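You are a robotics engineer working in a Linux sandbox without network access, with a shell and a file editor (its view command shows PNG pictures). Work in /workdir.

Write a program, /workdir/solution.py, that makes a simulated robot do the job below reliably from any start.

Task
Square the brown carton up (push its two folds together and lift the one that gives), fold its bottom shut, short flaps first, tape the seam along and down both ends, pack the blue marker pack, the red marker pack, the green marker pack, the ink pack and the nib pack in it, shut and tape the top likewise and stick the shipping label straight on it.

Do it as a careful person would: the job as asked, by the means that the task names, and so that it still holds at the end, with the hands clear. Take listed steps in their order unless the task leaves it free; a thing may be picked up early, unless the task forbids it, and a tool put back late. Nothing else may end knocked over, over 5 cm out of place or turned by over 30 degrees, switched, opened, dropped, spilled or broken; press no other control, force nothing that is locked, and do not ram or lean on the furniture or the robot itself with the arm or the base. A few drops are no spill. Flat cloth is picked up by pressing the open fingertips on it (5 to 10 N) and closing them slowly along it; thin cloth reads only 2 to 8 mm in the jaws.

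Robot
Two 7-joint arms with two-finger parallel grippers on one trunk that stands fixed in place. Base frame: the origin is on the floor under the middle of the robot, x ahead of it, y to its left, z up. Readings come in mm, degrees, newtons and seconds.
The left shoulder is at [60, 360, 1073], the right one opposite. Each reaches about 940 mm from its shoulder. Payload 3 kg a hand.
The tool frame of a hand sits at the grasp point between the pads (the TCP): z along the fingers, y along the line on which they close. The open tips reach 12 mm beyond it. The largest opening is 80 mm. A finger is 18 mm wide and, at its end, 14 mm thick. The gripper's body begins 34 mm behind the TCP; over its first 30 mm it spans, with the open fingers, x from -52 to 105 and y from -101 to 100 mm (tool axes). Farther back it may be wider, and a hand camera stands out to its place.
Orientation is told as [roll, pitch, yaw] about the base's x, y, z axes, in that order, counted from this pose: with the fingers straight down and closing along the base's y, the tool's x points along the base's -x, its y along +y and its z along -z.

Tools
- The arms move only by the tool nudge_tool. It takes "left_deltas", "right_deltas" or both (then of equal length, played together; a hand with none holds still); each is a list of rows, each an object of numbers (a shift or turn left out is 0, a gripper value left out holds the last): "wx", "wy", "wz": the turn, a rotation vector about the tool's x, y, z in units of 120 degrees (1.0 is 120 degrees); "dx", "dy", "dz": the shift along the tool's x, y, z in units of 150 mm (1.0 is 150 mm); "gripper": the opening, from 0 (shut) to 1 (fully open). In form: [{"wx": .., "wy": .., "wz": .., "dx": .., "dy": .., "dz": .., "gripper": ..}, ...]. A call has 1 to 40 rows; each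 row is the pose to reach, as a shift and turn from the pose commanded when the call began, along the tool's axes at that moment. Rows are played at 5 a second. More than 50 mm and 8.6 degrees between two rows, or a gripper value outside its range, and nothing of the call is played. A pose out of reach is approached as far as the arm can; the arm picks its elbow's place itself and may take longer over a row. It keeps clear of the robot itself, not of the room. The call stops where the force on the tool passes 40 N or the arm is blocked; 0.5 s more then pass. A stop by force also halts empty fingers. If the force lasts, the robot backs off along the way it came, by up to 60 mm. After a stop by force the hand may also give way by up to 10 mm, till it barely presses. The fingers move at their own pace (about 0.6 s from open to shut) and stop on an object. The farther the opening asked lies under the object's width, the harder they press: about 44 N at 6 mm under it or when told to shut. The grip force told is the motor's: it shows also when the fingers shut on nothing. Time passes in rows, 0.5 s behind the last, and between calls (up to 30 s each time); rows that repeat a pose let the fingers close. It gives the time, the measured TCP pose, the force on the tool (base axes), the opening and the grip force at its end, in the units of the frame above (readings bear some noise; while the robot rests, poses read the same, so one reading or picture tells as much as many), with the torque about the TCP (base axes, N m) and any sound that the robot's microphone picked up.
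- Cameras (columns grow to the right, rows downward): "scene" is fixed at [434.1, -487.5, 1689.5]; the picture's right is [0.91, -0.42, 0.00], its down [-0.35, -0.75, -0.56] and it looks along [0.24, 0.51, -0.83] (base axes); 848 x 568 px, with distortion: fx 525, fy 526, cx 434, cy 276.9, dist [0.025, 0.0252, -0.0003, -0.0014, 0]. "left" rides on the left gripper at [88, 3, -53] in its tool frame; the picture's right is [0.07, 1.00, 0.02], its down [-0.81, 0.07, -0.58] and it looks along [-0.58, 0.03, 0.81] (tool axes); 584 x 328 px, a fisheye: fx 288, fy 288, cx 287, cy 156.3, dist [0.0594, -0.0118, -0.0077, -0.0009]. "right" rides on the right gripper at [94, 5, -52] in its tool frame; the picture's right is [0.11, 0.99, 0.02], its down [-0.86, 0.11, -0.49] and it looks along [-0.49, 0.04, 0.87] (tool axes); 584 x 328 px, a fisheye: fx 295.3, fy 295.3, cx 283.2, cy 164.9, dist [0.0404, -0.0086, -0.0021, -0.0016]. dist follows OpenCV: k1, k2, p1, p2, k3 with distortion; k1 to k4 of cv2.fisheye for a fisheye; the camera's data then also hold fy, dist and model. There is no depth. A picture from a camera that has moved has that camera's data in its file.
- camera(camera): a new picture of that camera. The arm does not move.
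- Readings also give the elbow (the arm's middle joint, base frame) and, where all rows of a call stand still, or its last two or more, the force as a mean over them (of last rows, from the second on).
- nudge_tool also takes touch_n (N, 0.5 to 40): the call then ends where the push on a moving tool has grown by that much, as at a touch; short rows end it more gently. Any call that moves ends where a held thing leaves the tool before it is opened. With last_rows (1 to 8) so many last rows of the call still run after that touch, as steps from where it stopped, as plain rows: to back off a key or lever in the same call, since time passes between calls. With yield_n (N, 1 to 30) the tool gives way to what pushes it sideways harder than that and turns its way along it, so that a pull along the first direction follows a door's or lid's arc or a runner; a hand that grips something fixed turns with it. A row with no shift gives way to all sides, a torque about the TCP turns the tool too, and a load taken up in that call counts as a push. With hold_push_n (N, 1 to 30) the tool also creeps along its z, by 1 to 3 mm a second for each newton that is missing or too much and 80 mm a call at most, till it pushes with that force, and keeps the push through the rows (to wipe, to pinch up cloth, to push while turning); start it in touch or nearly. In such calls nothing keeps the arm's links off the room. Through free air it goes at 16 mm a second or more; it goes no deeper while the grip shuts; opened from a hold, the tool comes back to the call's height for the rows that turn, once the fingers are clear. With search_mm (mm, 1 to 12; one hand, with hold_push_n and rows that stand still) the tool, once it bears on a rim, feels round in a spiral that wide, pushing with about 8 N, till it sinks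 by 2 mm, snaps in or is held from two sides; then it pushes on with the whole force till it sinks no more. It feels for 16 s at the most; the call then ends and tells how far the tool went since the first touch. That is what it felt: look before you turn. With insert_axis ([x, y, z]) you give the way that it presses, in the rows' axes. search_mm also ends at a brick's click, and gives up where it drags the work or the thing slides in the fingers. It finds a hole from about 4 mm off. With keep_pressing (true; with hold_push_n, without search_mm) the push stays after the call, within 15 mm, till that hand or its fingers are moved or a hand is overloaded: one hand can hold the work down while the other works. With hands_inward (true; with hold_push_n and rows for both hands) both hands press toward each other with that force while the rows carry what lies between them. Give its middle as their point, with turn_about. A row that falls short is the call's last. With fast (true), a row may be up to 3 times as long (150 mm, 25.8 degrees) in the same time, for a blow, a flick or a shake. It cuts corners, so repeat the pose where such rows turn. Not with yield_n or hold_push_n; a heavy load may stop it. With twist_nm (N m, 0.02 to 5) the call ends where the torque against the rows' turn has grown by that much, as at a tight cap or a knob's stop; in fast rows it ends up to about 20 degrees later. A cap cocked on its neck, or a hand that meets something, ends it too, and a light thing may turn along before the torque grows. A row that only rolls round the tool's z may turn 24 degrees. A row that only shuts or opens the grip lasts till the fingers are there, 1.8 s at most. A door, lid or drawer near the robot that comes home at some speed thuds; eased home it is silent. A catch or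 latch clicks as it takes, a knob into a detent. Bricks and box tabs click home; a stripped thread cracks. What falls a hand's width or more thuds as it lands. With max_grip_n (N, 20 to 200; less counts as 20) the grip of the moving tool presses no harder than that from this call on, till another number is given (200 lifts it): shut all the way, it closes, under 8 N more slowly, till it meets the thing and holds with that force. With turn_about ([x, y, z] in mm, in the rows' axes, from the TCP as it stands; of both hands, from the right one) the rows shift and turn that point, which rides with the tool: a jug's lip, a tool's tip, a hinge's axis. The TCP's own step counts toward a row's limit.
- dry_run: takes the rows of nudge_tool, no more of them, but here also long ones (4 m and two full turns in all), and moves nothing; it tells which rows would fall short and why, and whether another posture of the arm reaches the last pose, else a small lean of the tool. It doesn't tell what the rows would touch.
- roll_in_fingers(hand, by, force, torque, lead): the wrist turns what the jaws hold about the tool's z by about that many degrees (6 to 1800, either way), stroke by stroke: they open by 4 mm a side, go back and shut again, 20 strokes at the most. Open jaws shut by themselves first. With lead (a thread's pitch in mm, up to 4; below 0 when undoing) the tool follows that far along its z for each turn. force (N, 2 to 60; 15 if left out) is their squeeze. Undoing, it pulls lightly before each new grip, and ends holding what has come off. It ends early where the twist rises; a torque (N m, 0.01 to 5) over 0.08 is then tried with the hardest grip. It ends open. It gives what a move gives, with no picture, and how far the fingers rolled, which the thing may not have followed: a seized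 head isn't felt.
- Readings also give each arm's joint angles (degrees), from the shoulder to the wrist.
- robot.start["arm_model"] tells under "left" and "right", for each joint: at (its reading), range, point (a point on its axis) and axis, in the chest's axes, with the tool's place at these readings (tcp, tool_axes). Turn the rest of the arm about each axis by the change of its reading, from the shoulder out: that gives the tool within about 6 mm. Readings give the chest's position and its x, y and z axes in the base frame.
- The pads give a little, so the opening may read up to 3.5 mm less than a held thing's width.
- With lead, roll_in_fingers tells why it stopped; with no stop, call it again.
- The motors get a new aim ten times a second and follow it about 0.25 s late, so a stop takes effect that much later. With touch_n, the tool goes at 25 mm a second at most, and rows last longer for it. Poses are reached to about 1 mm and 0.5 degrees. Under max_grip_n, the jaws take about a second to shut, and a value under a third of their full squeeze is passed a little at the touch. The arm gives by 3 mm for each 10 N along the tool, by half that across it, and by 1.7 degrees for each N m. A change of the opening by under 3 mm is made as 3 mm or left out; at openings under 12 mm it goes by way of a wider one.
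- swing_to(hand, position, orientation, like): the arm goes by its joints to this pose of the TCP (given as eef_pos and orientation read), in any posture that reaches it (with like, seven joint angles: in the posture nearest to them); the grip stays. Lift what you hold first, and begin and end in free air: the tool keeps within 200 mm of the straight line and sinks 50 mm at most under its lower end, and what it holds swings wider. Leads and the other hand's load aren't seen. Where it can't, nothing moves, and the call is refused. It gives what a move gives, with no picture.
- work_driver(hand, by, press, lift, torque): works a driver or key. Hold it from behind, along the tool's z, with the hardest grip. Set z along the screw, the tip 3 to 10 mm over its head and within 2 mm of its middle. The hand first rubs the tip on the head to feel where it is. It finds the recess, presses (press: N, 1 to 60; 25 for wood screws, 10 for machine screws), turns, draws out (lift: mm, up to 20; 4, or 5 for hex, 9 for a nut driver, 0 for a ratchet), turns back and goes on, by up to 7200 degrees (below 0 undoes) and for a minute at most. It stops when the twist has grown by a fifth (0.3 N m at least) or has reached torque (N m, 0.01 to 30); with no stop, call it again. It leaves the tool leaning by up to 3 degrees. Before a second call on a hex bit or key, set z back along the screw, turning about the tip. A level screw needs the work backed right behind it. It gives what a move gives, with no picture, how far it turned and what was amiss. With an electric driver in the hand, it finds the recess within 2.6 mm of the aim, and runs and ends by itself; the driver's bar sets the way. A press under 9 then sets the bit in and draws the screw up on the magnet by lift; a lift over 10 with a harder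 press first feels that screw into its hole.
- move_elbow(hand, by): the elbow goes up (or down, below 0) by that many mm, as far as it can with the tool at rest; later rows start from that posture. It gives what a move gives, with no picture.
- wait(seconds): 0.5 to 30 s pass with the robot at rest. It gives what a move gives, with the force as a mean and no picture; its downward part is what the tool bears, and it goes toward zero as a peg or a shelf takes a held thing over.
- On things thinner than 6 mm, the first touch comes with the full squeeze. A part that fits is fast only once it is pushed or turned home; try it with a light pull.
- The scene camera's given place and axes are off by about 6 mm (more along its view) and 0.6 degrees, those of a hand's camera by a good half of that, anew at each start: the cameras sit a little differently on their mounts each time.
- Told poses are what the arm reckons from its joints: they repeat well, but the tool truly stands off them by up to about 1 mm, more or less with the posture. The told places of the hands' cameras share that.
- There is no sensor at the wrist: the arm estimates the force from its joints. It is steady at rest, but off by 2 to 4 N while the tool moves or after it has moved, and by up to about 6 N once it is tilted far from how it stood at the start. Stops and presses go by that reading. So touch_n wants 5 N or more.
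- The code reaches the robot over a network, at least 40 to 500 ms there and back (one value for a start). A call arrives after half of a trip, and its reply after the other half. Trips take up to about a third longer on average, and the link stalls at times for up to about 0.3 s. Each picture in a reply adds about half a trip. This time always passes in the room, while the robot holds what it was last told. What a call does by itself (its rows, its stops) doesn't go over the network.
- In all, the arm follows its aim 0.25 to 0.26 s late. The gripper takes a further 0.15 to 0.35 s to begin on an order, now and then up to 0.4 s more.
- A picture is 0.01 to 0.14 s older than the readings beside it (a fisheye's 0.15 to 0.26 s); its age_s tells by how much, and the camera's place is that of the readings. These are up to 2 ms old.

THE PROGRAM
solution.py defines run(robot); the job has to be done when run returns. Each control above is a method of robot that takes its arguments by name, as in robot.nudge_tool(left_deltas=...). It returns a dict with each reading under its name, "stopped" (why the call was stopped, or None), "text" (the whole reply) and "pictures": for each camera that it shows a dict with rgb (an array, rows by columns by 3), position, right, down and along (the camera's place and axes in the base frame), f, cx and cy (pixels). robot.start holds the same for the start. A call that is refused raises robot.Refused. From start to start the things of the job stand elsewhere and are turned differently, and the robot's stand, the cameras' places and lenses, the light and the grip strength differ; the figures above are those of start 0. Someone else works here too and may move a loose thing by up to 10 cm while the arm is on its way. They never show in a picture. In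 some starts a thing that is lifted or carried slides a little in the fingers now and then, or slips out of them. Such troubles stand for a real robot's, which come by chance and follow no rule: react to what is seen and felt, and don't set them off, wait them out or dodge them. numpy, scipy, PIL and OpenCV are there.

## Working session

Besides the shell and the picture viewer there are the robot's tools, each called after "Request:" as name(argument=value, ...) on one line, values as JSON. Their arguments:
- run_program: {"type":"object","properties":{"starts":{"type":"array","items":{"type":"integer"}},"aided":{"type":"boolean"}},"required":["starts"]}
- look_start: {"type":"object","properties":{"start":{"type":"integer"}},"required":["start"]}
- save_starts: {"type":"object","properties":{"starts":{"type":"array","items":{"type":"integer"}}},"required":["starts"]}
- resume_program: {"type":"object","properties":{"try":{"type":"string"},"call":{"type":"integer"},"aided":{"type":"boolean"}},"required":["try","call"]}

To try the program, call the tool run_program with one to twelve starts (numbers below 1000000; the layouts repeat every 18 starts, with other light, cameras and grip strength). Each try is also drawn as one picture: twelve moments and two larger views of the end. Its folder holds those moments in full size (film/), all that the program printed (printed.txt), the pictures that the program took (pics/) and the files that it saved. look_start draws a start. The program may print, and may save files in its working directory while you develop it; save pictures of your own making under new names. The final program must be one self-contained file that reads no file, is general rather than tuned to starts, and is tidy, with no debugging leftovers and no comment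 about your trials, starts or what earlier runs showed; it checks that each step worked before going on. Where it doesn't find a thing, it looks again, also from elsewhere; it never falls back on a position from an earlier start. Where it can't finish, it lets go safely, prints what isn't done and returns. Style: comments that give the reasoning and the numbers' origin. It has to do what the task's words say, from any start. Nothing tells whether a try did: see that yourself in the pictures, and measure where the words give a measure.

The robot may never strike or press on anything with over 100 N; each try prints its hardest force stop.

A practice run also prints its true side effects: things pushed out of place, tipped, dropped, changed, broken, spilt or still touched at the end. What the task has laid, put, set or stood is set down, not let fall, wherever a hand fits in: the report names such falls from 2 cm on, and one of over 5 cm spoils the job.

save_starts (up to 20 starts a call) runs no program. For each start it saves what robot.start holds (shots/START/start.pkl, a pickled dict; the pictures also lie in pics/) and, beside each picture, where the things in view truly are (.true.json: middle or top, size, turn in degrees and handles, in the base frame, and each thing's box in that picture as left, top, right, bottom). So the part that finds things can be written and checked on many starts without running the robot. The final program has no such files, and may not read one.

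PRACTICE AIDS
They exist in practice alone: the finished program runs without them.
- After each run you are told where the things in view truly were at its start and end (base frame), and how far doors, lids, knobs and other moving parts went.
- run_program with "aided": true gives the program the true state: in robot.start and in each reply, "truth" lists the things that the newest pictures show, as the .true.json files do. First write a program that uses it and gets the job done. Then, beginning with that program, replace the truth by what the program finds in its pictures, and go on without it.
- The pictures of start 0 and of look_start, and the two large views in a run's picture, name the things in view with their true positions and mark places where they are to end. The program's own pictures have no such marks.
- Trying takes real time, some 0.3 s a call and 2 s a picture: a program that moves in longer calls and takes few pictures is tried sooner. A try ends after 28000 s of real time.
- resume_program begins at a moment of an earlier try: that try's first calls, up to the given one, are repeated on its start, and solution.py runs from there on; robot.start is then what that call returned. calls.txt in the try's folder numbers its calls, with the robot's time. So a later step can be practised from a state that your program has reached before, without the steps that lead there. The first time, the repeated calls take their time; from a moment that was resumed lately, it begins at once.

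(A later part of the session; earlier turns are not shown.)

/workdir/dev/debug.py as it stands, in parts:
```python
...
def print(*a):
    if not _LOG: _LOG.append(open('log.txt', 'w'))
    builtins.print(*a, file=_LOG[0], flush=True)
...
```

Request:
run_program(starts=[230,231,232,233,234,235,236,237,238,239,240,241])

```text
start 230: the program ran to its end; ended at 1302 s after 658 calls; force stops 0; side effects: marker pack was let fall 3 cm into its place; picture: runs/120_start230/film.png
truly, at the start (base frame, mm): brown carton middle [678.0, 77.0, 734.0], turned -78.0 degrees; marker pack middle [602.0, 330.0, 742.0], turned -88.0 degrees; brown carton inside top [634.0, 68.0, 810.0], turned -78.0 degrees; marker pack middle [686.0, 343.0, 742.0], turned -101.0 degrees; marker pack middle [770.0, 336.0, 742.0], turned -88.0 degrees; ink pack middle [886.0, 407.0, 751.0], turned -91.0 degrees; nib pack middle [883.0, 297.0, 751.0], turned -86.0 degrees; shipping label middle [789.0, -407.0, 807.0], turned -91.0 degrees; brown carton back bottom flap middle [622.0, -88.0, 743.0], turned to 0.0 degrees (shut 90.0, open 0.0); brown carton right bottom flap middle [633.0, -121.0, 736.0], turned to -0.0 degrees (shut 90.0, open 0.0); brown carton front bottom flap middle [591.0, 59.0, 734.0], turned to 0.0 degrees (shut 90.0, open 0.0); brown carton left bottom flap middle [587.0, 94.0, 740.0], turned to 0.0 degrees (shut 90.0, open 0.0); brown carton back wall middle [709.0, -69.0, 743.0], turned to 178.0 degrees (shut 90.0, open 0.0); brown carton right wall middle [716.0, -104.0, 736.0], turned to 2.0 degrees (shut 90.0, open 0.0); brown carton left wall middle [670.0, 112.0, 740.0], turned to 2.0 degrees (shut 90.0, open 0.0); brown carton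 left top flap middle [754.0, 129.0, 740.0], turned to 0.0 degrees (shut 90.0, open 0.0)
truly, at the end (base frame, mm): brown carton middle [556.0, -30.0, 785.0], turned 97.0 degrees; marker pack middle [669.0, -25.0, 750.0], turned 85.0 degrees; brown carton inside top [633.0, -21.0, 740.0], turned 97.0 degrees; marker pack middle [598.0, -17.0, 750.0], turned 84.0 degrees; marker pack middle [664.0, -12.0, 771.0], turned -94.0 degrees; ink pack middle [602.0, 31.0, 780.0], turned 86.0 degrees; nib pack middle [844.0, 297.0, 751.0], turned -86.0 degrees; shipping label middle [789.0, -407.0, 807.0], turned -91.0 degrees; brown carton left top flap middle [646.0, -132.0, 869.0], turned to -0.1 degrees (shut 90.0, open 0.0); brown carton right top flap middle [620.0, 90.0, 869.0], turned to 0.4 degrees (shut 90.0, open 0.0); brown carton front top flap middle [527.0, -34.0, 859.0], turned to -52.7 degrees (shut 90.0, open 0.0); brown carton left wall middle [646.0, -132.0, 784.0], turned to 89.9 degrees (shut 90.0, open 0.0)
truly, parts that move: brown carton back bottom flap turns from 90 (shut) to 0 (open) degrees: 0 at the start, -2.2 to 90.1 on the way, 89.9 at the end; brown carton right bottom flap turns from 90 (shut) to 0 (open) degrees: -0 at the start, -0 to 108 on the way, 89.7 at the end; brown carton front bottom flap turns from 90 (shut) to 0 (open) degrees: 0 at the start, -1 to 89.9 on the way, 89.8 at the end; brown carton left bottom flap turns from 90 (shut) to 0 (open) degrees: 0 at the start, 0 to 107.7 on the way, 89.7 at the end; brown carton back wall turns from 90 (shut) to 0 (open) degrees: 178 at the start, 45 to 178 on the way, 90.1 at the end; brown carton right wall turns from 90 (shut) to 0 (open) degrees: 2 at the start, 2 to 135 on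 the way, 89.9 at the end; brown carton left wall turns from 90 (shut) to 0 (open) degrees: 2 at the start, 2 to 135 on the way, 89.9 at the end; brown carton left top flap turns from 90 (shut) to 0 (open) degrees: 0 at the start, -5.8 to 0.2 on the way, -0.1 at the end
packing the ink pack: the fingers missed the ink pack
packing the nib pack: the nib pack has been moved
packing the nib pack: the nib pack has been moved
packing the nib pack: the nib pack has been moved
packing the nib pack: the nib pack has been moved
packing the nib pack: the nib pack has been moved
packing the nib pack: the nib pack has been moved
not done: packing the nib pack, folding the short top flaps, folding the long top flaps, turning the top seam to the robot, taping the top, sliding the tape gun to where it lay, laying the label on, pressing the label down, taking the hands away

start 231: the program ran to its end; ended at 1493 s after 675 calls; force stops 0; side effects: none; picture: runs/120_start231/film.png
truly, at the start (base frame, mm): brown carton middle [671.0, -29.0, 736.0], turned -89.0 degrees; marker pack middle [611.0, 265.0, 746.0], turned -92.0 degrees; brown carton inside top [627.0, -29.0, 813.0], turned -89.0 degrees; marker pack middle [695.0, 205.0, 746.0], turned -83.0 degrees; marker pack middle [767.0, 248.0, 746.0], turned -87.0 degrees; ink pack middle [890.0, 299.0, 756.0], turned -84.0 degrees; nib pack middle [872.0, 117.0, 756.0], turned -65.0 degrees; shipping label middle [733.0, -499.0, 810.0], turned -97.0 degrees; brown carton back bottom flap middle [584.0, -180.0, 745.0], turned to 0.0 degrees (shut 90.0, open 0.0); brown carton back wall middle [673.0, -179.0, 745.0], turned to 178.0 degrees (shut 90.0, open 0.0); brown carton front bottom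 flap middle [583.0, -30.0, 736.0], turned to 0.0 degrees (shut 90.0, open 0.0); brown carton back top flap middle [762.0, -177.0, 745.0], turned to 0.0 degrees (shut 90.0, open 0.0); brown carton left bottom flap middle [586.0, 5.0, 743.0], turned to 0.0 degrees (shut 90.0, open 0.0); red tape gun middle [667.0, -356.0, 764.0], turned 0.0 degrees; brown carton left wall middle [671.0, 6.0, 743.0], turned to 2.0 degrees (shut 90.0, open 0.0); brown carton front top flap middle [760.0, -28.0, 736.0], turned to 0.0 degrees (shut 90.0, open 0.0)
truly, at the end (base frame, mm): brown carton middle [629.0, -172.0, 787.0], turned 165.0 degrees; shipping label middle [640.0, -132.0, 840.0], turned -105.0 degrees; red tape gun middle [666.0, -357.0, 764.0], turned -1.0 degrees; brown carton front top flap middle [639.0, -136.0, 838.0], turned to 90.2 degrees (shut 90.0, open 0.0); brown carton right top flap middle [578.0, -79.0, 834.0], turned to 89.9 degrees (shut 90.0, open 0.0)
truly, parts that move: brown carton back bottom flap turns from 90 (shut) to 0 (open) degrees: 0 at the start, -2.4 to 90.3 on the way, 90 at the end; brown carton back wall turns from 90 (shut) to 0 (open) degrees: 178 at the start, 45 to 178 on the way, 90.1 at the end; brown carton front bottom flap turns from 90 (shut) to 0 (open) degrees: 0 at the start, -2.5 to 90.3 on the way, 90 at the end; brown carton back top flap turns from 90 (shut) to 0 (open) degrees: 0 at the start, -105.6 to 90.3 on the way, 90.2 at the end; brown carton left bottom flap turns from 90 (shut) to 0 (open) degrees: 0 at the start, 0 to 108.6 on the way, 89.7 at the end; brown carton left wall turns from 90 (shut) to 0 (open) degrees: 2 at the start, 2 to 135 on the way, 89.9 at the end; brown carton front top flap turns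 from 90 (shut) to 0 (open) degrees: 0 at the start, -101.3 to 90.3 on the way, 90.2 at the end; brown carton left top flap turns from 90 (shut) to 0 (open) degrees: 0 at the start, -5.8 to 102.7 on the way, 89.9 at the end
packing the ink pack: the arm stopped (stopped in row 6 (left hand): the held thing left the tool; the commanded pose is now the measured one)

start 232: the program ran to its end; ended at 1231 s after 650 calls; force stops 0; side effects: none; picture: runs/120_start232/film.png
truly, at the start (base frame, mm): brown carton middle [708.0, 71.0, 745.0], turned -94.0 degrees; marker pack middle [623.0, 334.0, 755.0], turned -76.0 degrees; brown carton inside top [663.0, 74.0, 822.0], turned -94.0 degrees; marker pack middle [702.0, 348.0, 755.0], turned -85.0 degrees; marker pack middle [805.0, 325.0, 755.0], turned -84.0 degrees; ink pack middle [871.0, 333.0, 764.0], turned -82.0 degrees; nib pack middle [890.0, 216.0, 764.0], turned -73.0 degrees; shipping label middle [793.0, -410.0, 819.0], turned -92.0 degrees; brown carton back bottom flap middle [609.0, -73.0, 754.0], turned to 0.0 degrees (shut 90.0, open 0.0); brown carton right bottom flap middle [611.0, -108.0, 748.0], turned to -0.0 degrees (shut 90.0, open 0.0); brown carton back wall middle [698.0, -79.0, 754.0], turned to 178.0 degrees (shut 90.0, open 0.0); red tape gun middle [702.0, -266.0, 773.0], turned 3.0 degrees; brown carton front bottom flap middle [619.0, 77.0, 745.0], turned to 0.0 degrees (shut 90.0, open 0.0); brown carton back top flap middle [787.0, -84.0, 754.0], turned to 0.0 degrees (shut 90.0, open 0.0); brown carton left bottom flap middle [625.0, 111.0, 752.0], turned to 0.0 degrees (shut 90.0, open 0.0); brown carton left wall middle [710.0, 106.0, 752.0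], turned to 2.0 degrees (shut 90.0, open 0.0)
truly, at the end (base frame, mm): brown carton middle [647.0, -101.0, 796.0], turned 165.0 degrees; shipping label middle [658.0, -60.0, 849.0], turned -106.0 degrees; red tape gun middle [702.0, -269.0, 773.0], turned 3.0 degrees
truly, parts that move: brown carton back bottom flap turns from 90 (shut) to 0 (open) degrees: 0 at the start, -2.3 to 90.3 on the way, 90 at the end; brown carton right bottom flap turns from 90 (shut) to 0 (open) degrees: -0 at the start, -0 to 108.1 on the way, 89.6 at the end; brown carton back wall turns from 90 (shut) to 0 (open) degrees: 178 at the start, 45 to 178 on the way, 90.1 at the end; brown carton front bottom flap turns from 90 (shut) to 0 (open) degrees: 0 at the start, -1.8 to 90.1 on the way, 90 at the end; brown carton back top flap turns from 90 (shut) to 0 (open) degrees: 0 at the start, -103.2 to 90.3 on the way, 90.2 at the end; brown carton left bottom flap turns from 90 (shut) to 0 (open) degrees: 0 at the start, 0 to 108.8 on the way, 89.7 at the end; brown carton left wall turns from 90 (shut) to 0 (open) degrees: 2 at the start, 2 to 135 on the way, 89.9 at the end; brown carton right wall turns from 90 (shut) to 0 (open) degrees: 2 at the start, 2 to 89.9 on the way, 89.9 at the end

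start 233: the program ran to its end; ended at 1790 s after 810 calls; force stops 0; side effects: none; picture: runs/120_start233/film.png
truly, at the start (base frame, mm): brown carton middle [703.0, -10.0, 743.0], turned -85.0 degrees; marker pack middle [619.0, 241.0, 753.0], turned -99.0 degrees; brown carton inside top [658.0, -14.0, 820.0], turned -85.0 degrees; marker pack middle [705.0, 218.0, 753.0], turned -98.0 degrees; marker pack middle [791.0, 224.0, 753.0], turned -91.0 degrees; ink pack middle [903.0, 302.0, 763.0], turned -102.0 degrees; nib pack middle [886.0, 149.0, 763.0], turned -87.0 degrees; shipping label middle [732.0, -498.0, 816.0], turned -97.0 degrees; brown carton back bottom flap middle [628.0, -167.0, 752.0], turned to 0.0 degrees (shut 90.0, open 0.0); brown carton front bottom flap middle [614.0, -18.0, 743.0], turned to 0.0 degrees (shut 90.0, open 0.0); brown carton back wall middle [716.0, -159.0, 752.0], turned to 178.0 degrees (shut 90.0, open 0.0); red tape gun middle [668.0, -348.0, 770.0], turned 6.0 degrees; brown carton left bottom flap middle [615.0, 18.0, 749.0], turned to 0.0 degrees (shut 90.0, open 0.0); brown carton left wall middle [699.0, 25.0, 749.0], turned to 2.0 degrees (shut 90.0, open 0.0); brown carton back top flap middle [805.0, -151.0, 752.0], turned to 0.0 degrees (shut 90.0, open 0.0); brown carton front top flap middle [791.0, -2.0, 743.0], turned to 0.0 degrees (shut 90.0, open 0.0)
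truly, at the end (base frame, mm): brown carton middle [629.0, -162.0, 793.0], turned 165.0 degrees; shipping label middle [640.0, -121.0, 846.0], turned -105.0 degrees; red tape gun middle [677.0, -348.0, 770.0], turned 5.0 degrees; brown carton front top flap middle [639.0, -125.0, 844.0], turned to 90.2 degrees (shut 90.0, open 0.0); brown carton right top flap middle [578.0, -69.0, 840.0], turned to 89.9 degrees (shut 90.0, open 0.0); label feeder middle [758.0, -501.0, 779.0], turned -97.0 degrees
truly, parts that move: brown carton back bottom flap turns from 90 (shut) to 0 (open) degrees: 0 at the start, -2.3 to 90.3 on the way, 90 at the end; brown carton front bottom flap turns from 90 (shut) to 0 (open) degrees: 0 at the start, -1.2 to 90.3 on the way, 90 at the end; brown carton back wall turns from 90 (shut) to 0 (open) degrees: 178 at the start, 45 to 178 on the way, 90.1 at the end; brown carton left bottom flap turns from 90 (shut) to 0 (open) degrees: 0 at the start, 0 to 108.4 on the way, 89.7 at the end; brown carton left wall turns from 90 (shut) to 0 (open) degrees: 2 at the start, 2 to 135 on the way, 89.9 at the end; brown carton back top flap turns from 90 (shut) to 0 (open) degrees: 0 at the start, -102.8 to 90.3 on the way, 90.2 at the end; brown carton front top flap turns from 90 (shut) to 0 (open) degrees: 0 at the start, -101.8 to 90.3 on the way, 90.2 at the end; brown carton left top flap turns from 90 (shut) to 0 (open) degrees: 0 at the start, -5.7 to 102.6 on the way, 89.9 at the end
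packing the blue marker pack: the arm stopped (stopped in row 5 (left hand): the held thing left the tool; the commanded pose is now the measured one)
packing the red marker pack: the arm stopped (stopped in row 8 (left hand): the force on the tool changed by as much as was asked; the commanded pose now lies on the row's line, as far along as the tool got)
packing the red marker pack: the arm stopped (stopped in row 6 (left hand): the held thing left the tool; the commanded pose is now the measured one)
packing the ink pack: the arm stopped (stopped (left hand): the held thing left the tool; the commanded pose is now the measured one)
packing the nib pack: the arm stopped (stopped in row 5 (left hand): the held thing left the tool; the commanded pose is now the measured one)

start 234: the program ran to its end; ended at 1284 s after 679 calls; force stops 0; side effects: none; picture: runs/120_start234/film.png
truly, at the start (base frame, mm): brown carton middle [667.0, 127.0, 743.0], turned -62.0 degrees; marker pack middle [638.0, 406.0, 752.0], turned -70.0 degrees; brown carton inside top [628.0, 106.0, 820.0], turned -62.0 degrees; marker pack middle [548.0, 363.0, 752.0], turned -93.0 degrees; marker pack middle [722.0, 404.0, 752.0], turned -70.0 degrees; ink pack middle [799.0, 436.0, 761.0], turned -86.0 degrees; nib pack middle [852.0, 363.0, 761.0], turned -100.0 degrees; shipping label middle [788.0, -369.0, 817.0], turned -114.0 degrees; brown carton back bottom flap middle [660.0, -47.0, 752.0], turned to 0.0 degrees (shut 90.0, open 0.0); brown carton right bottom flap middle [680.0, -76.0, 746.0], turned to -0.0 degrees (shut 90.0, open 0.0); red tape gun middle [733.0, -206.0, 770.0], turned -11.0 degrees; brown carton back wall middle [738.0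, -5.0, 752.0], turned to 178.0 degrees (shut 90.0, open 0.0); brown carton right wall middle [755.0, -36.0, 746.0], turned to 2.0 degrees (shut 90.0, open 0.0); brown carton front bottom flap middle [589.0, 85.0, 743.0], turned to 0.0 degrees (shut 90.0, open 0.0); brown carton left bottom flap middle [576.0, 118.0, 750.0], turned to 0.0 degrees (shut 90.0, open 0.0); brown carton left wall middle [651.0, 158.0, 750.0], turned to 2.0 degrees (shut 90.0, open 0.0)
truly, at the end (base frame, mm): brown carton middle [652.0, -52.0, 794.0], turned 165.0 degrees; shipping label middle [662.0, -10.0, 846.0], turned -105.0 degrees
truly, parts that move: brown carton back bottom flap turns from 90 (shut) to 0 (open) degrees: 0 at the start, -2.3 to 90.3 on the way, 90 at the end; brown carton right bottom flap turns from 90 (shut) to 0 (open) degrees: -0 at the start, -0 to 107.1 on the way, 89.7 at the end; brown carton back wall turns from 90 (shut) to 0 (open) degrees: 178 at the start, 45 to 178 on the way, 90.1 at the end; brown carton right wall turns from 90 (shut) to 0 (open) degrees: 2 at the start, 2 to 135 on the way, 89.9 at the end; brown carton front bottom flap turns from 90 (shut) to 0 (open) degrees: 0 at the start, -1.3 to 90.3 on the way, 90 at the end; brown carton left bottom flap turns from 90 (shut) to 0 (open) degrees: 0 at the start, 0 to 108.4 on the way, 89.7 at the end; brown carton left wall turns from 90 (shut) to 0 (open) degrees: 2 at the start, 2 to 135 on the way, 89.9 at the end; brown carton left top flap turns from 90 (shut) to 0 (open) degrees: 0 at the start, -5.8 to 101.6 on the way, 89.9 at the end
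packing the red marker pack: the fingers missed the red marker pack

start 235: the program ran to its end; ended at 1601 s after 708 calls; force stops 0; side effects: none; picture: runs/120_start235/film.png
truly, at the start (base frame, mm): brown carton middle [686.0, 24.0, 740.0], turned -105.0 degrees; marker pack middle [773.0, 241.0, 749.0], turned -73.0 degrees; brown carton inside top [643.0, 36.0, 816.0], turned -105.0 degrees; marker pack middle [596.0, 239.0, 749.0], turned -88.0 degrees; marker pack middle [694.0, 231.0, 749.0], turned -78.0 degrees; ink pack middle [849.0, 294.0, 757.0], turned -80.0 degrees; nib pack middle [858.0, 188.0, 757.0], turned -76.0 degrees; shipping label middle [806.0, -481.0, 813.0], turned -89.0 degrees; brown carton back bottom flap middle [561.0, -97.0, 749.0], turned to 0.0 degrees (shut 90.0, open 0.0); brown carton right bottom flap middle [555.0, -132.0, 742.0], turned to -0.0 degrees (shut 90.0, open 0.0); brown carton back wall middle [646.0, -121.0, 749.0], turned to 178.0 degrees (shut 90.0, open 0.0); brown carton right wall middle [637.0, -155.0, 742.0], turned to 2.0 degrees (shut 90.0, open 0.0); brown carton back top flap middle [732.0, -144.0, 749.0], turned to 0.0 degrees (shut 90.0, open 0.0); brown carton right top flap middle [719.0, -177.0, 742.0], turned to -0.0 degrees (shut 90.0, open 0.0); brown carton front bottom flap middle [600.0, 47.0, 740.0], turned to 0.0 degrees (shut 90.0, open 0.0); brown carton left bottom flap middle [613.0, 80.0, 746.0], turned to 0.0 degrees (shut 90.0, open 0.0)
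truly, at the end (base frame, mm): brown carton middle [652.0, -142.0, 790.0], turned 165.0 degrees; shipping label middle [662.0, -100.0, 843.0], turned -105.0 degrees; brown carton front top flap middle [662.0, -105.0, 841.0], turned to 90.2 degrees (shut 90.0, open 0.0)
truly, parts that move: brown carton back bottom flap turns from 90 (shut) to 0 (open) degrees: 0 at the start, -2.3 to 90.1 on the way, 90 at the end; brown carton right bottom flap turns from 90 (shut) to 0 (open) degrees: -0 at the start, -0 to 108.7 on the way, 89.7 at the end; brown carton back wall turns from 90 (shut) to 0 (open) degrees: 178 at the start, 45 to 178 on the way, 90.2 at the end; brown carton right wall turns from 90 (shut) to 0 (open) degrees: 2 at the start, 2 to 135 on the way, 89.8 at the end; brown carton back top flap turns from 90 (shut) to 0 (open) degrees: 0 at the start, -104.3 to 90.3 on the way, 90.2 at the end; brown carton right top flap turns from 90 (shut) to 0 (open) degrees: -0 at the start, -0 to 103.6 on the way, 89.9 at the end; brown carton front bottom flap turns from 90 (shut) to 0 (open) degrees: 0 at the start, -1 to 90 on the way, 90 at the end; brown carton left bottom flap turns from 90 (shut) to 0 (open) degrees: 0 at the start, 0 to 107.4 on the way, 89.7 at the end

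start 236: the program ran to its end; ended at 1310 s after 623 calls; force stops 0; side effects: none; picture: runs/120_start236/film.png
truly, at the start (base frame, mm): brown carton middle [675.0, 170.0, 733.0], turned -99.0 degrees; marker pack middle [580.0, 375.0, 742.0], turned -95.0 degrees; brown carton inside top [631.0, 177.0, 810.0], turned -99.0 degrees; marker pack middle [666.0, 399.0, 742.0], turned -91.0 degrees; marker pack middle [743.0, 391.0, 742.0], turned -98.0 degrees; ink pack middle [826.0, 455.0, 751.0], turned -98.0 degrees; nib pack middle [887.0, 314.0, 751.0], turned -62.0 degrees; shipping label middle [828.0, -338.0, 807.0], turned -87.0 degrees; brown carton back bottom flap middle [564.0, 36.0, 742.0], turned to 0.0 degrees (shut 90.0, open 0.0); brown carton right bottom flap middle [563.0, 0.0, 736.0], turned to -0.0 degrees (shut 90.0, open 0.0); brown carton back wall middle [652.0, 22.0, 742.0], turned to 178.0 degrees (shut 90.0, open 0.0); brown carton left bottom flap middle [597.0, 218.0, 740.0], turned to 0.0 degrees (shut 90.0, open 0.0); brown carton back top flap middle [740.0, 8.0, 742.0], turned to 0.0 degrees (shut 90.0, open 0.0); brown carton front bottom flap middle [587.0, 184.0, 733.0], turned to 0.0 degrees (shut 90.0, open 0.0); brown carton left wall middle [681.0, 205.0, 740.0], turned to 2.0 degrees (shut 90.0, open 0.0); red tape gun middle [743.0, -208.0, 760.0], turned 15.0 degrees
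truly, at the end (base frame, mm): brown carton middle [659.0, -51.0, 784.0], turned 164.0 degrees; shipping label middle [668.0, -9.0, 836.0], turned -106.0 degrees
truly, parts that move: brown carton back bottom flap turns from 90 (shut) to 0 (open) degrees: 0 at the start, -2.3 to 90.3 on the way, 90 at the end; brown carton right bottom flap turns from 90 (shut) to 0 (open) degrees: -0 at the start, -0 to 107.8 on the way, 89.7 at the end; brown carton back wall turns from 90 (shut) to 0 (open) degrees: 178 at the start, 45 to 178 on the way, 90.1 at the end; brown carton left bottom flap turns from 90 (shut) to 0 (open) degrees: 0 at the start, 0 to 108.1 on the way, 89.7 at the end; brown carton back top flap turns from 90 (shut) to 0 (open) degrees: 0 at the start, -104.8 to 90.3 on the way, 90.2 at the end; brown carton front bottom flap turns from 90 (shut) to 0 (open) degrees: 0 at the start, -0.9 to 90.3 on the way, 90 at the end; brown carton left wall turns from 90 (shut) to 0 (open) degrees: 2 at the start, 2 to 135 on the way, 89.9 at the end; brown carton left top flap turns from 90 (shut) to 0 (open) degrees: 0 at the start, -5.7 to 101.8 on the way, 89.9 at the end

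start 237: the program ran to its end; ended at 1342 s after 668 calls; force stops 0; side effects: none; picture: runs/120_start237/film.png
truly, at the start (base frame, mm): brown carton middle [716.0, 184.0, 734.0], turned -79.0 degrees; marker pack middle [692.0, 416.0, 743.0], turned 86.0 degrees; brown carton inside top [672.0, 175.0, 811.0], turned -79.0 degrees; marker pack middle [795.0, 394.0, 743.0], turned 87.0 degrees; marker pack middle [594.0, 438.0, 743.0], turned -84.0 degrees; ink pack middle [865.0, 401.0, 751.0], turned 88.0 degrees; nib pack middle [723.0, 552.0, 751.0], turned 121.0 degrees; shipping label middle [790.0, -374.0, 807.0], turned -77.0 degrees; brown carton back bottom flap middle [659.0, 19.0, 743.0], turned to 0.0 degrees (shut 90.0, open 0.0); brown carton back wall middle [746.0, 37.0, 743.0], turned to 178.0 degrees (shut 90.0, open 0.0); brown carton front bottom flap middle [629.0, 166.0, 734.0], turned to 0.0 degrees (shut 90.0, open 0.0); brown carton left bottom flap middle [626.0, 201.0, 740.0], turned to 0.0 degrees (shut 90.0, open 0.0); brown carton back top flap middle [833.0, 55.0, 743.0], turned to 0.0 degrees (shut 90.0, open 0.0); red tape gun middle [787.0, -216.0, 761.0], turned 36.0 degrees; brown carton left wall middle [709.0, 218.0, 740.0], turned to 2.0 degrees (shut 90.0, open 0.0); brown carton front top flap middle [803.0, 201.0, 734.0], turned to 0.0 degrees (shut 90.0, open 0.0)
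truly, at the end (base frame, mm): brown carton middle [671.0, -31.0, 785.0], turned 165.0 degrees; shipping label middle [680.0, 11.0, 837.0], turned -106.0 degrees
truly, parts that move: brown carton back bottom flap turns from 90 (shut) to 0 (open) degrees: 0 at the start, -2.3 to 90.3 on the way, 90 at the end; brown carton back wall turns from 90 (shut) to 0 (open) degrees: 178 at the start, 45 to 178 on the way, 90.1 at the end; brown carton front bottom flap turns from 90 (shut) to 0 (open) degrees: 0 at the start, -1 to 90.3 on the way, 90 at the end; brown carton left bottom flap turns from 90 (shut) to 0 (open) degrees: 0 at the start, 0 to 107.3 on the way, 89.7 at the end; brown carton back top flap turns from 90 (shut) to 0 (open) degrees: 0 at the start, -103.1 to 90.3 on the way, 90.2 at the end; brown carton left wall turns from 90 (shut) to 0 (open) degrees: 2 at the start, 2 to 135 on the way, 89.9 at the end; brown carton front top flap turns from 90 (shut) to 0 (open) degrees: 0 at the start, -101.5 to 90.3 on the way, 90.2 at the end; brown carton left top flap turns from 90 (shut) to 0 (open) degrees: 0 at the start, -5.7 to 102.5 on the way, 89.9 at the end

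start 238: the program ran to its end; ended at 1266 s after 651 calls; force stops 0; side effects: none; picture: runs/120_start238/film.png
truly, at the start (base frame, mm): brown carton middle [697.0, 52.0, 742.0], turned -89.0 degrees; marker pack middle [607.0, 320.0, 751.0], turned -87.0 degrees; brown carton inside top [652.0, 51.0, 818.0], turned -89.0 degrees; marker pack middle [704.0, 295.0, 751.0], turned -83.0 degrees; marker pack middle [810.0, 298.0, 751.0], turned -82.0 degrees; ink pack middle [891.0, 334.0, 760.0], turned -71.0 degrees; nib pack middle [883.0, 190.0, 760.0], turned -96.0 degrees; shipping label middle [764.0, -461.0, 815.0], turned -95.0 degrees; brown carton back bottom flap middle [611.0, -100.0, 751.0], turned to 0.0 degrees (shut 90.0, open 0.0); brown carton right bottom flap middle [616.0, -135.0, 744.0], turned to -0.0 degrees (shut 90.0, open 0.0); brown carton back wall middle [700.0, -98.0, 751.0], turned to 178.0 degrees (shut 90.0, open 0.0); brown carton right wall middle [700.0, -133.0, 744.0], turned to 2.0 degrees (shut 90.0, open 0.0); brown carton front bottom flap middle [608.0, 50.0, 742.0], turned to 0.0 degrees (shut 90.0, open 0.0); brown carton left bottom flap middle [611.0, 85.0, 748.0], turned to 0.0 degrees (shut 90.0, open 0.0); brown carton back top flap middle [789.0, -96.0, 751.0], turned to 0.0 degrees (shut 90.0, open 0.0); brown carton left wall middle [696.0, 87.0, 748.0], turned to 2.0 degrees (shut 90.0, open 0.0)
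truly, at the end (base frame, mm): brown carton middle [651.0, -131.0, 792.0], turned 165.0 degrees; shipping label middle [660.0, -90.0, 845.0], turned -106.0 degrees; red tape gun middle [710.0, -316.0, 769.0], turned 1.0 degrees; brown carton front top flap middle [661.0, -94.0, 843.0], turned to 90.2 degrees (shut 90.0, open 0.0)
truly, parts that move: brown carton back bottom flap turns from 90 (shut) to 0 (open) degrees: 0 at the start, -2.4 to 90.3 on the way, 90 at the end; brown carton right bottom flap turns from 90 (shut) to 0 (open) degrees: -0 at the start, -0 to 108.2 on the way, 89.7 at the end; brown carton back wall turns from 90 (shut) to 0 (open) degrees: 178 at the start, 45 to 178 on the way, 90.2 at the end; brown carton right wall turns from 90 (shut) to 0 (open) degrees: 2 at the start, 2 to 135 on the way, 89.8 at the end; brown carton front bottom flap turns from 90 (shut) to 0 (open) degrees: 0 at the start, -0.9 to 90.3 on the way, 90 at the end; brown carton left bottom flap turns from 90 (shut) to 0 (open) degrees: 0 at the start, 0 to 107.5 on the way, 89.7 at the end; brown carton back top flap turns from 90 (shut) to 0 (open) degrees: 0 at the start, -104.4 to 90.3 on the way, 90.2 at the end; brown carton left wall turns from 90 (shut) to 0 (open) degrees: 2 at the start, 2 to 135 on the way, 89.8 at the end

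start 239: the program ran to its end; ended at 1404 s after 653 calls; force stops 0; side effects: none; picture: runs/120_start239/film.png
truly, at the start (base frame, mm): brown carton middle [690.0, 107.0, 749.0], turned -98.0 degrees; marker pack middle [828.0, 333.0, 757.0], turned -93.0 degrees; brown carton inside top [645.0, 113.0, 825.0], turned -98.0 degrees; marker pack middle [618.0, 335.0, 757.0], turned -88.0 degrees; marker pack middle [745.0, 371.0, 757.0], turned -100.0 degrees; ink pack middle [923.0, 249.0, 766.0], turned -83.0 degrees; nib pack middle [921.0, 399.0, 766.0], turned -67.0 degrees; shipping label middle [695.0, -436.0, 822.0], turned -65.0 degrees; brown carton back bottom flap middle [581.0, -29.0, 758.0], turned to 0.0 degrees (shut 90.0, open 0.0); brown carton right bottom flap middle [579.0, -64.0, 751.0], turned to -0.0 degrees (shut 90.0, open 0.0); brown carton left bottom flap middle [611.0, 154.0, 755.0], turned to 0.0 degrees (shut 90.0, open 0.0); brown carton back wall middle [668.0, -41.0, 758.0], turned to 178.0 degrees (shut 90.0, open 0.0); brown carton front bottom flap middle [602.0, 120.0, 749.0], turned to 0.0 degrees (shut 90.0, open 0.0); brown carton left wall middle [695.0, 142.0, 755.0], turned to 2.0 degrees (shut 90.0, open 0.0); brown carton back top flap middle [756.0, -54.0, 758.0], turned to 0.0 degrees (shut 90.0, open 0.0); brown carton left top flap middle [779.0, 130.0, 755.0], turned to 0.0 degrees (shut 90.0, open 0.0)
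truly, at the end (base frame, mm): brown carton middle [660.0, -51.0, 799.0], turned 165.0 degrees; shipping label middle [669.0, -9.0, 852.0], turned -106.0 degrees; label feeder middle [718.0, -425.0, 784.0], turned -65.0 degrees
truly, parts that move: brown carton back bottom flap turns from 90 (shut) to 0 (open) degrees: 0 at the start, -2.3 to 90.3 on the way, 90 at the end; brown carton right bottom flap turns from 90 (shut) to 0 (open) degrees: -0 at the start, -0 to 107.9 on the way, 89.7 at the end; brown carton left bottom flap turns from 90 (shut) to 0 (open) degrees: 0 at the start, 0 to 109.2 on the way, 89.7 at the end; brown carton back wall turns from 90 (shut) to 0 (open) degrees: 178 at the start, 45 to 178 on the way, 90.1 at the end; brown carton front bottom flap turns from 90 (shut) to 0 (open) degrees: 0 at the start, -1.1 to 90.3 on the way, 90 at the end; brown carton left wall turns from 90 (shut) to 0 (open) degrees: 2 at the start, 2 to 135 on the way, 89.9 at the end; brown carton back top flap turns from 90 (shut) to 0 (open) degrees: 0 at the start, -104.2 to 90.3 on the way, 90.2 at the end; brown carton left top flap turns from 90 (shut) to 0 (open) degrees: 0 at the start, -5.8 to 101.8 on the way, 89.9 at the end

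start 240: the program ran to its end; ended at 1361 s after 687 calls; force stops 0; side effects: none; picture: runs/120_start240/film.png
truly, at the start (base frame, mm): brown carton middle [697.0, 68.0, 746.0], turned -93.0 degrees; marker pack middle [612.0, 304.0, 755.0], turned -94.0 degrees; brown carton inside top [652.0, 70.0, 822.0], turned -93.0 degrees; marker pack middle [799.0, 295.0, 755.0], turned -76.0 degrees; marker pack middle [705.0, 258.0, 755.0], turned -105.0 degrees; ink pack middle [911.0, 237.0, 764.0], turned -113.0 degrees; nib pack middle [862.0, 393.0, 764.0], turned -84.0 degrees; shipping label middle [869.0, -442.0, 819.0], turned -85.0 degrees; brown carton back bottom flap middle [601.0, -78.0, 755.0], turned to 0.0 degrees (shut 90.0, open 0.0); brown carton back wall middle [690.0, -82.0, 755.0], turned to 178.0 degrees (shut 90.0, open 0.0); brown carton front bottom flap middle [608.0, 72.0, 746.0], turned to 0.0 degrees (shut 90.0, open 0.0); brown carton left bottom flap middle [613.0, 107.0, 752.0], turned to 0.0 degrees (shut 90.0, open 0.0); brown carton back top flap middle [779.0, -86.0, 755.0], turned to 0.0 degrees (shut 90.0, open 0.0); red tape gun middle [691.0, -283.0, 773.0], turned -8.0 degrees; brown carton left wall middle [698.0, 103.0, 752.0], turned to 2.0 degrees (shut 90.0, open 0.0); brown carton front top flap middle [785.0, 64.0, 746.0], turned to 0.0 degrees (shut 90.0, open 0.0)
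truly, at the end (base frame, mm): brown carton middle [651.0, -122.0, 796.0], turned 165.0 degrees; shipping label middle [660.0, -80.0, 849.0], turned -105.0 degrees; red tape gun middle [697.0, -285.0, 773.0], turned -9.0 degrees; brown carton front top flap middle [662.0, -85.0, 847.0], turned to 90.2 degrees (shut 90.0, open 0.0)
truly, parts that move: brown carton back bottom flap turns from 90 (shut) to 0 (open) degrees: 0 at the start, -2.3 to 90.1 on the way, 90 at the end; brown carton back wall turns from 90 (shut) to 0 (open) degrees: 178 at the start, 45 to 178 on the way, 90.1 at the end; brown carton front bottom flap turns from 90 (shut) to 0 (open) degrees: 0 at the start, -1 to 90 on the way, 90 at the end; brown carton left bottom flap turns from 90 (shut) to 0 (open) degrees: 0 at the start, 0 to 108.5 on the way, 89.7 at the end; brown carton back top flap turns from 90 (shut) to 0 (open) degrees: 0 at the start, -103.4 to 90.3 on the way, 90.2 at the end; brown carton left wall turns from 90 (shut) to 0 (open) degrees: 2 at the start, 2 to 135 on the way, 89.9 at the end; brown carton front top flap turns from 90 (shut) to 0 (open) degrees: 0 at the start, -101.3 to 90.3 on the way, 90.2 at the end; brown carton left top flap turns from 90 (shut) to 0 (open) degrees: 0 at the start, -5.7 to 103.1 on the way, 89.9 at the end
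packing the blue marker pack: the fingers missed the blue marker pack

start 241: the program ran to its end; ended at 1531 s after 668 calls; force stops 0; side effects: none; picture: runs/120_start241/film.png
truly, at the start (base frame, mm): brown carton middle [632.0, 143.0, 746.0], turned -90.0 degrees; marker pack middle [700.0, 346.0, 754.0], turned -96.0 degrees; brown carton inside top [588.0, 143.0, 823.0], turned -90.0 degrees; marker pack middle [783.0, 331.0, 754.0], turned 99.0 degrees; marker pack middle [598.0, 386.0, 754.0], turned 112.0 degrees; ink pack middle [895.0, 289.0, 763.0], turned -88.0 degrees; nib pack middle [840.0, 429.0, 763.0], turned -94.0 degrees; shipping label middle [726.0, -420.0, 819.0], turned -119.0 degrees; red tape gun middle [774.0, -242.0, 773.0], turned -26.0 degrees; brown carton back wall middle [633.0, -7.0, 755.0], turned to 178.0 degrees (shut 90.0, open 0.0); brown carton back top flap middle [722.0, -7.0, 755.0], turned to 0.0 degrees (shut 90.0, open 0.0); brown carton right bottom flap middle [548.0, -43.0, 748.0], turned to -0.0 degrees (shut 90.0, open 0.0); brown carton back bottom flap middle [544.0, -8.0, 755.0], turned to 0.0 degrees (shut 90.0, open 0.0); brown carton left bottom flap middle [547.0, 178.0, 752.0], turned to 0.0 degrees (shut 90.0, open 0.0); brown carton front bottom flap middle [544.0, 142.0, 746.0], turned to 0.0 degrees (shut 90.0, open 0.0); brown carton left wall middle [632.0, 178.0, 752.0], turned to 2.0 degrees (shut 90.0, open 0.0)
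truly, at the end (base frame, mm): brown carton middle [651.0, -42.0, 797.0], turned 165.0 degrees; shipping label middle [660.0, 1.0, 849.0], turned -105.0 degrees; label feeder middle [748.0, -433.0, 782.0], turned -119.0 degrees; brown carton right top flap middle [600.0, 51.0, 843.0], turned to 89.9 degrees (shut 90.0, open 0.0)
truly, parts that move: brown carton back wall turns from 90 (shut) to 0 (open) degrees: 178 at the start, 45 to 178 on the way, 90.1 at the end; brown carton back top flap turns from 90 (shut) to 0 (open) degrees: 0 at the start, -103.3 to 90.3 on the way, 90.2 at the end; brown carton right bottom flap turns from 90 (shut) to 0 (open) degrees: -0 at the start, -0 to 108.8 on the way, 89.7 at the end; brown carton back bottom flap turns from 90 (shut) to 0 (open) degrees: 0 at the start, -2.3 to 90.3 on the way, 90 at the end; brown carton left bottom flap turns from 90 (shut) to 0 (open) degrees: 0 at the start, 0 to 107.2 on the way, 89.7 at the end; brown carton front bottom flap turns from 90 (shut) to 0 (open) degrees: 0 at the start, -1.3 to 90.3 on the way, 90 at the end; brown carton left wall turns from 90 (shut) to 0 (open) degrees: 2 at the start, 2 to 135 on the way, 89.9 at the end; brown carton left top flap turns from 90 (shut) to 0 (open) degrees: 0 at the start, -5.8 to 102.2 on the way, 89.9 at the end
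```

```bash
cd /workdir && cmp solution.py dev/final_run118.py && echo same; cd runs/120_start230 && python3 - <<'E'
import cv2, glob, numpy as np
fs = sorted(glob.glob('pics/*_left.png'), key=lambda f: int(f.split('/')[1].split('_')[0]))
print([f[5:8] for f in fs[-45:]])
sel = fs[-29:-20] + fs[-3:]
ims = [cv2.putText(cv2.imread(f), f[5:], (5, 20), 0, .6, (0,255,255), 2) for f in sel]
cv2.imwrite('/workdir/tmp/m.png', np.vstack([np.hstack(ims[i:i+3]) for i in range(0, len(ims), 3)]))
E
sed -n 75,142p ../../dev/src/30_vision.py
```

```text
same
['443', '448', '454', '458', '462', '475', '479', '483', '495', '502', '506', '510', '514', '518', '531', '535', '539', '556', '560', '566', '570', '574', '587', '591', '595', '604', '610', '614', '618', '628', '634', '638', '642', '651', '657', '661', '666', '675', '681', '685', '689', '698', '705', '709', '713']
            outlines = cv2.findContours((mask > 0.6).astype(np.uint8), cv2.RETR_EXTERNAL, cv2.CHAIN_APPROX_SIMPLE)[0]
            # The floor may be white as well; it shows as a patch over half the picture's height or width.
            things = [points for points in outlines
                      if colour != 'white' or all(np.ptp(points[:, 0], axis=0) < (290, 200))]
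            mask = np.maximum(mask, filled(mask.shape, things))
        return (2 * mask - 1) * self.clear


def from_above(views, colour, points):
    """The mean evidence of the views at these points."""
    seen = sum(view.sample(view.clear, points) for view in views)
    return sum(view.sample(view.evidence(colour), points) for view in views) / np.maximum(seen, 1)


def showing(views, colour, pose, corners):
    """The mean evidence on the top of a block."""
    low, high = corners.min(0), corners.max(0)
    return from_above(views, colour, apply(pose, sheet(*np.linspace(low, high, 30).T[:2], high[2]))).mean()


def search(views, colour, parts, floor, xs, ys, yaws):
    """Slides the thing's plan over the views. The best pose has the colour inside and none around.
    Returns that contrast (2 at best) and the pose as x, y, heading."""
    cell = 3
    xs, ys = np.arange(*xs, cell), np.arange(*ys, cell)
    plan = from_above(views, colour, sheet(xs, ys, floor + np.vstack(parts)[:, 2].mean()))
    half = int(norm(np.vstack(parts)[:, :2], axis=1).max() / cell) + 8
    found = []
    for angle in yaws:
        inside = filled((2 * half + 1,) * 2, [apply(rz(angle), part)[:, :2] / cell + half for part in parts])
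        around = cv2.dilate(inside, None, iterations=7) - cv2.dilate(inside, None, iterations=2)
        match = cv2.filter2D(plan, -1, inside / inside.sum() - around / around.sum())
        _, best, _, (column, row) = cv2.minMaxLoc(match)
        found.append((best, xs[column], ys[row], angle))
    return max(found)


def fit(views, colour, shape, guess, spread):
    """Varies shape's arguments until its outline covers the most of the colour and the least else.
    shape gives convex parts in the base frame; spread is the first step of each argument.
    Returns the arguments and the mean evidence within the outline (1 is a full match)."""
    points = np.vstack(shape(*guess))
    middle = (points.min(0) + points.max(0)) / 2
    reach = norm(points - middle, axis=1).max() + 4 * max(spread)
    crops = []
    for view in views:  # redrawn as by a pinhole camera aimed at the thing, so straight edges stay straight
        ray = middle - place(view.pose)
        camera = at(*place(view.pose)) @ rz(bearing(ray)) @ ry(np.degrees(np.arccos(ray[2] / norm(ray)))) @ rz(20)
        half = int(500 * min(reach / norm(ray), 0.8))
        grid = np.arange(-half, half + 1)
        crop = view.sample(view.evidence(colour), apply(camera, sheet(grid, grid, 500)))
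        if crop.any():
            crops.append((inv(camera), half, crop))

    def covered(steps):
        parts = shape(*guess + steps * spread)
        for to_camera, half, crop in crops:
            outlines = [500 * p[:, :2] / p[:, 2:] + half for p in (apply(to_camera, part) for part in parts)]
            yield crop[filled(crop.shape, outlines).view(bool)]

    steps = np.zeros(len(guess))
    for size in (1, -0.5, 0.2):
        simplex = np.vstack([steps, steps + size * np.eye(len(steps))])
        steps = minimize(lambda s: -sum(float(c.sum()) for c in covered(s)), steps, method='Nelder-Mead',
                         options={'initial_simplex': simplex, 'xatol': abs(size) / 12, 'fatol': np.inf}).x
    inside = np.concatenate([[0], *covered(steps)])
    return guess + steps * spread, inside.sum() / max(np.count_nonzero(inside), 200)
```

View /workdir/tmp/m.png

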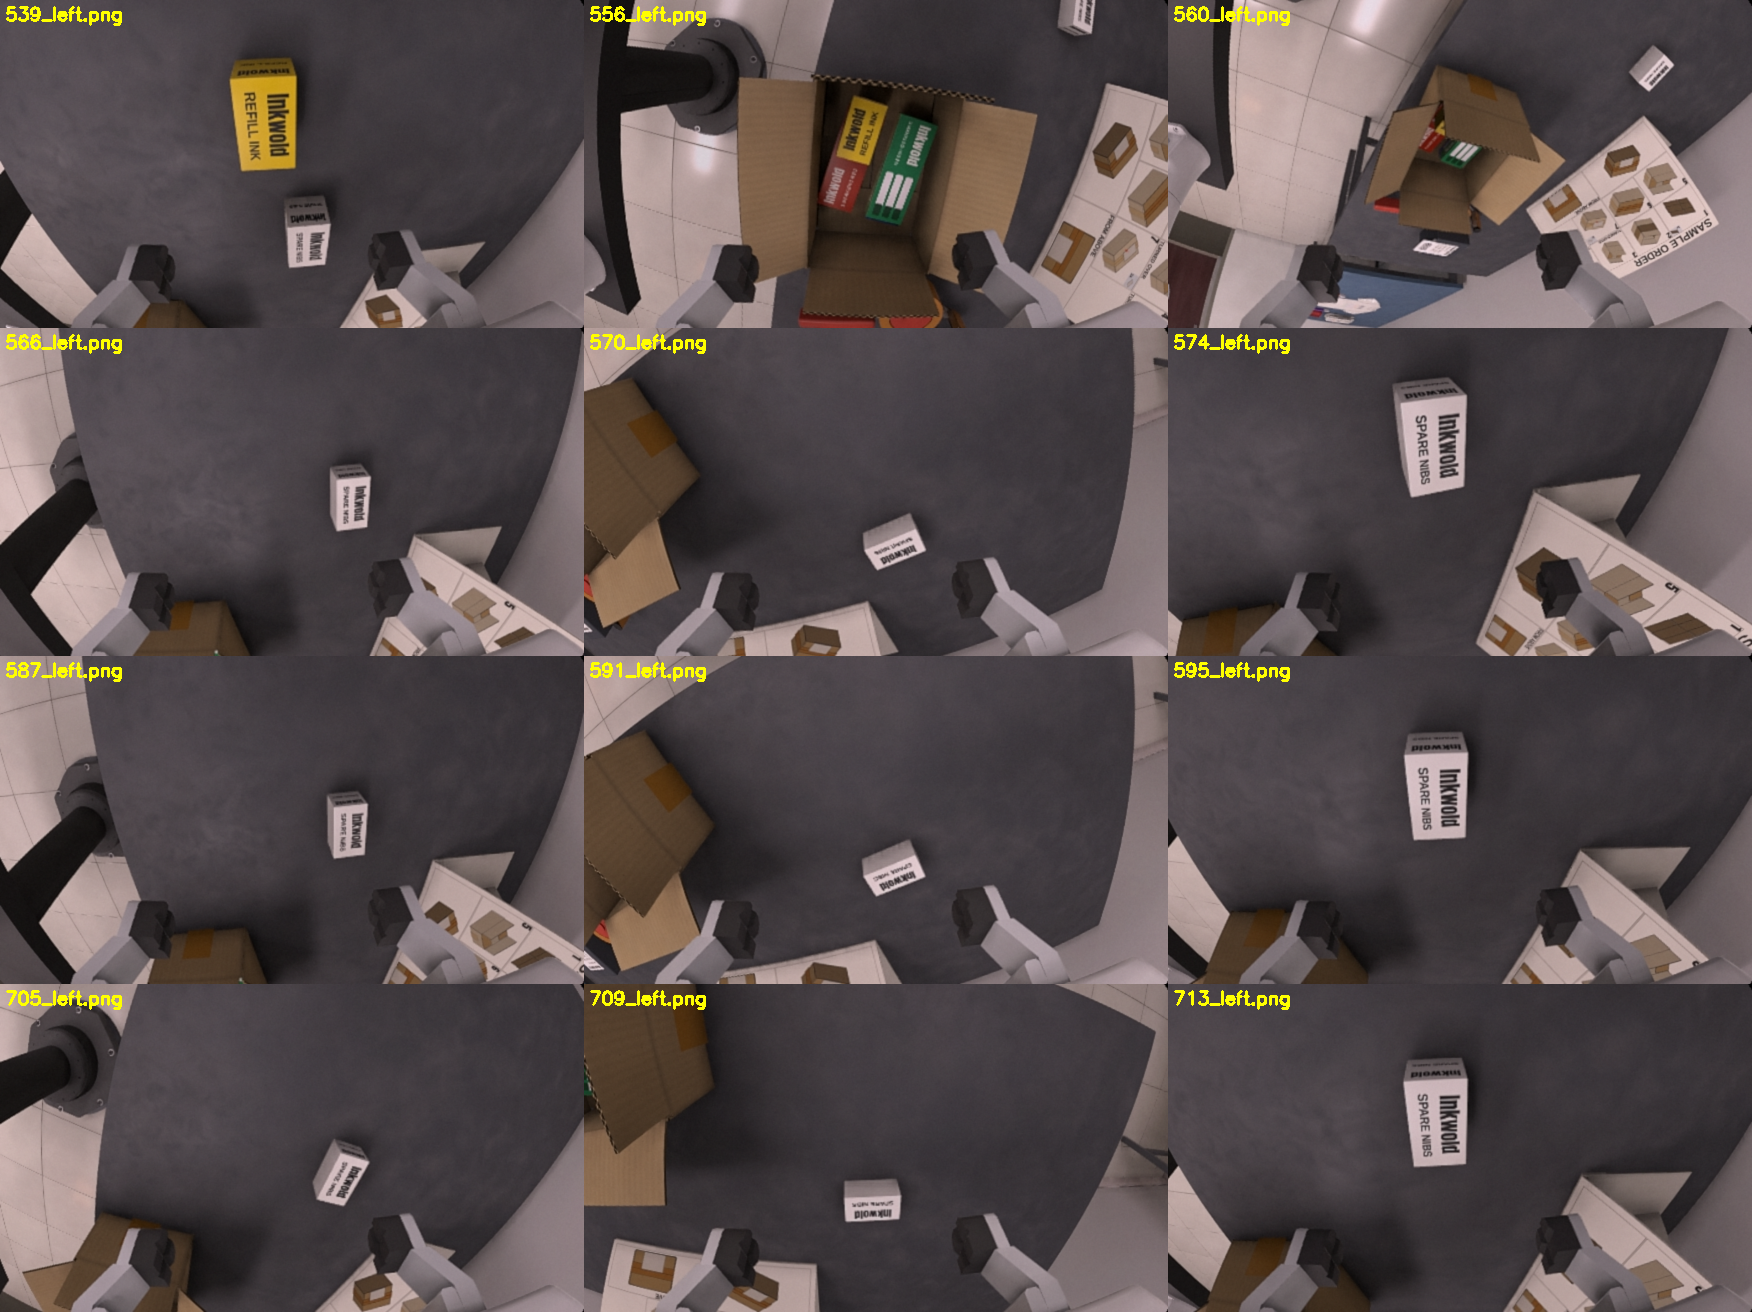

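Request:
save_starts(starts=[230,231,232,233,234,235,236,237,238,239,240,241])

```text
shots/230: start.pkl, pics/000_scene.true.json, pics/000_right.true.json, pics/000_left.true.json
shots/231: start.pkl, pics/000_scene.true.json, pics/000_right.true.json, pics/000_left.true.json
shots/232: start.pkl, pics/000_scene.true.json, pics/000_right.true.json, pics/000_left.true.json
shots/233: start.pkl, pics/000_scene.true.json, pics/000_right.true.json, pics/000_left.true.json
shots/234: start.pkl, pics/000_scene.true.json, pics/000_right.true.json, pics/000_left.true.json
shots/235: start.pkl, pics/000_scene.true.json, pics/000_right.true.json, pics/000_left.true.json
shots/236: start.pkl, pics/000_scene.true.json, pics/000_right.true.json, pics/000_left.true.json
shots/237: start.pkl, pics/000_scene.true.json, pics/000_right.true.json, pics/000_left.true.json
shots/238: start.pkl, pics/000_scene.true.json, pics/000_right.true.json, pics/000_left.true.json
shots/239: start.pkl, pics/000_scene.true.json, pics/000_right.true.json, pics/000_left.true.json
shots/240: start.pkl, pics/000_scene.true.json, pics/000_right.true.json, pics/000_left.true.json
shots/241: start.pkl, pics/000_scene.true.json, pics/000_right.true.json, pics/000_left.true.json
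```

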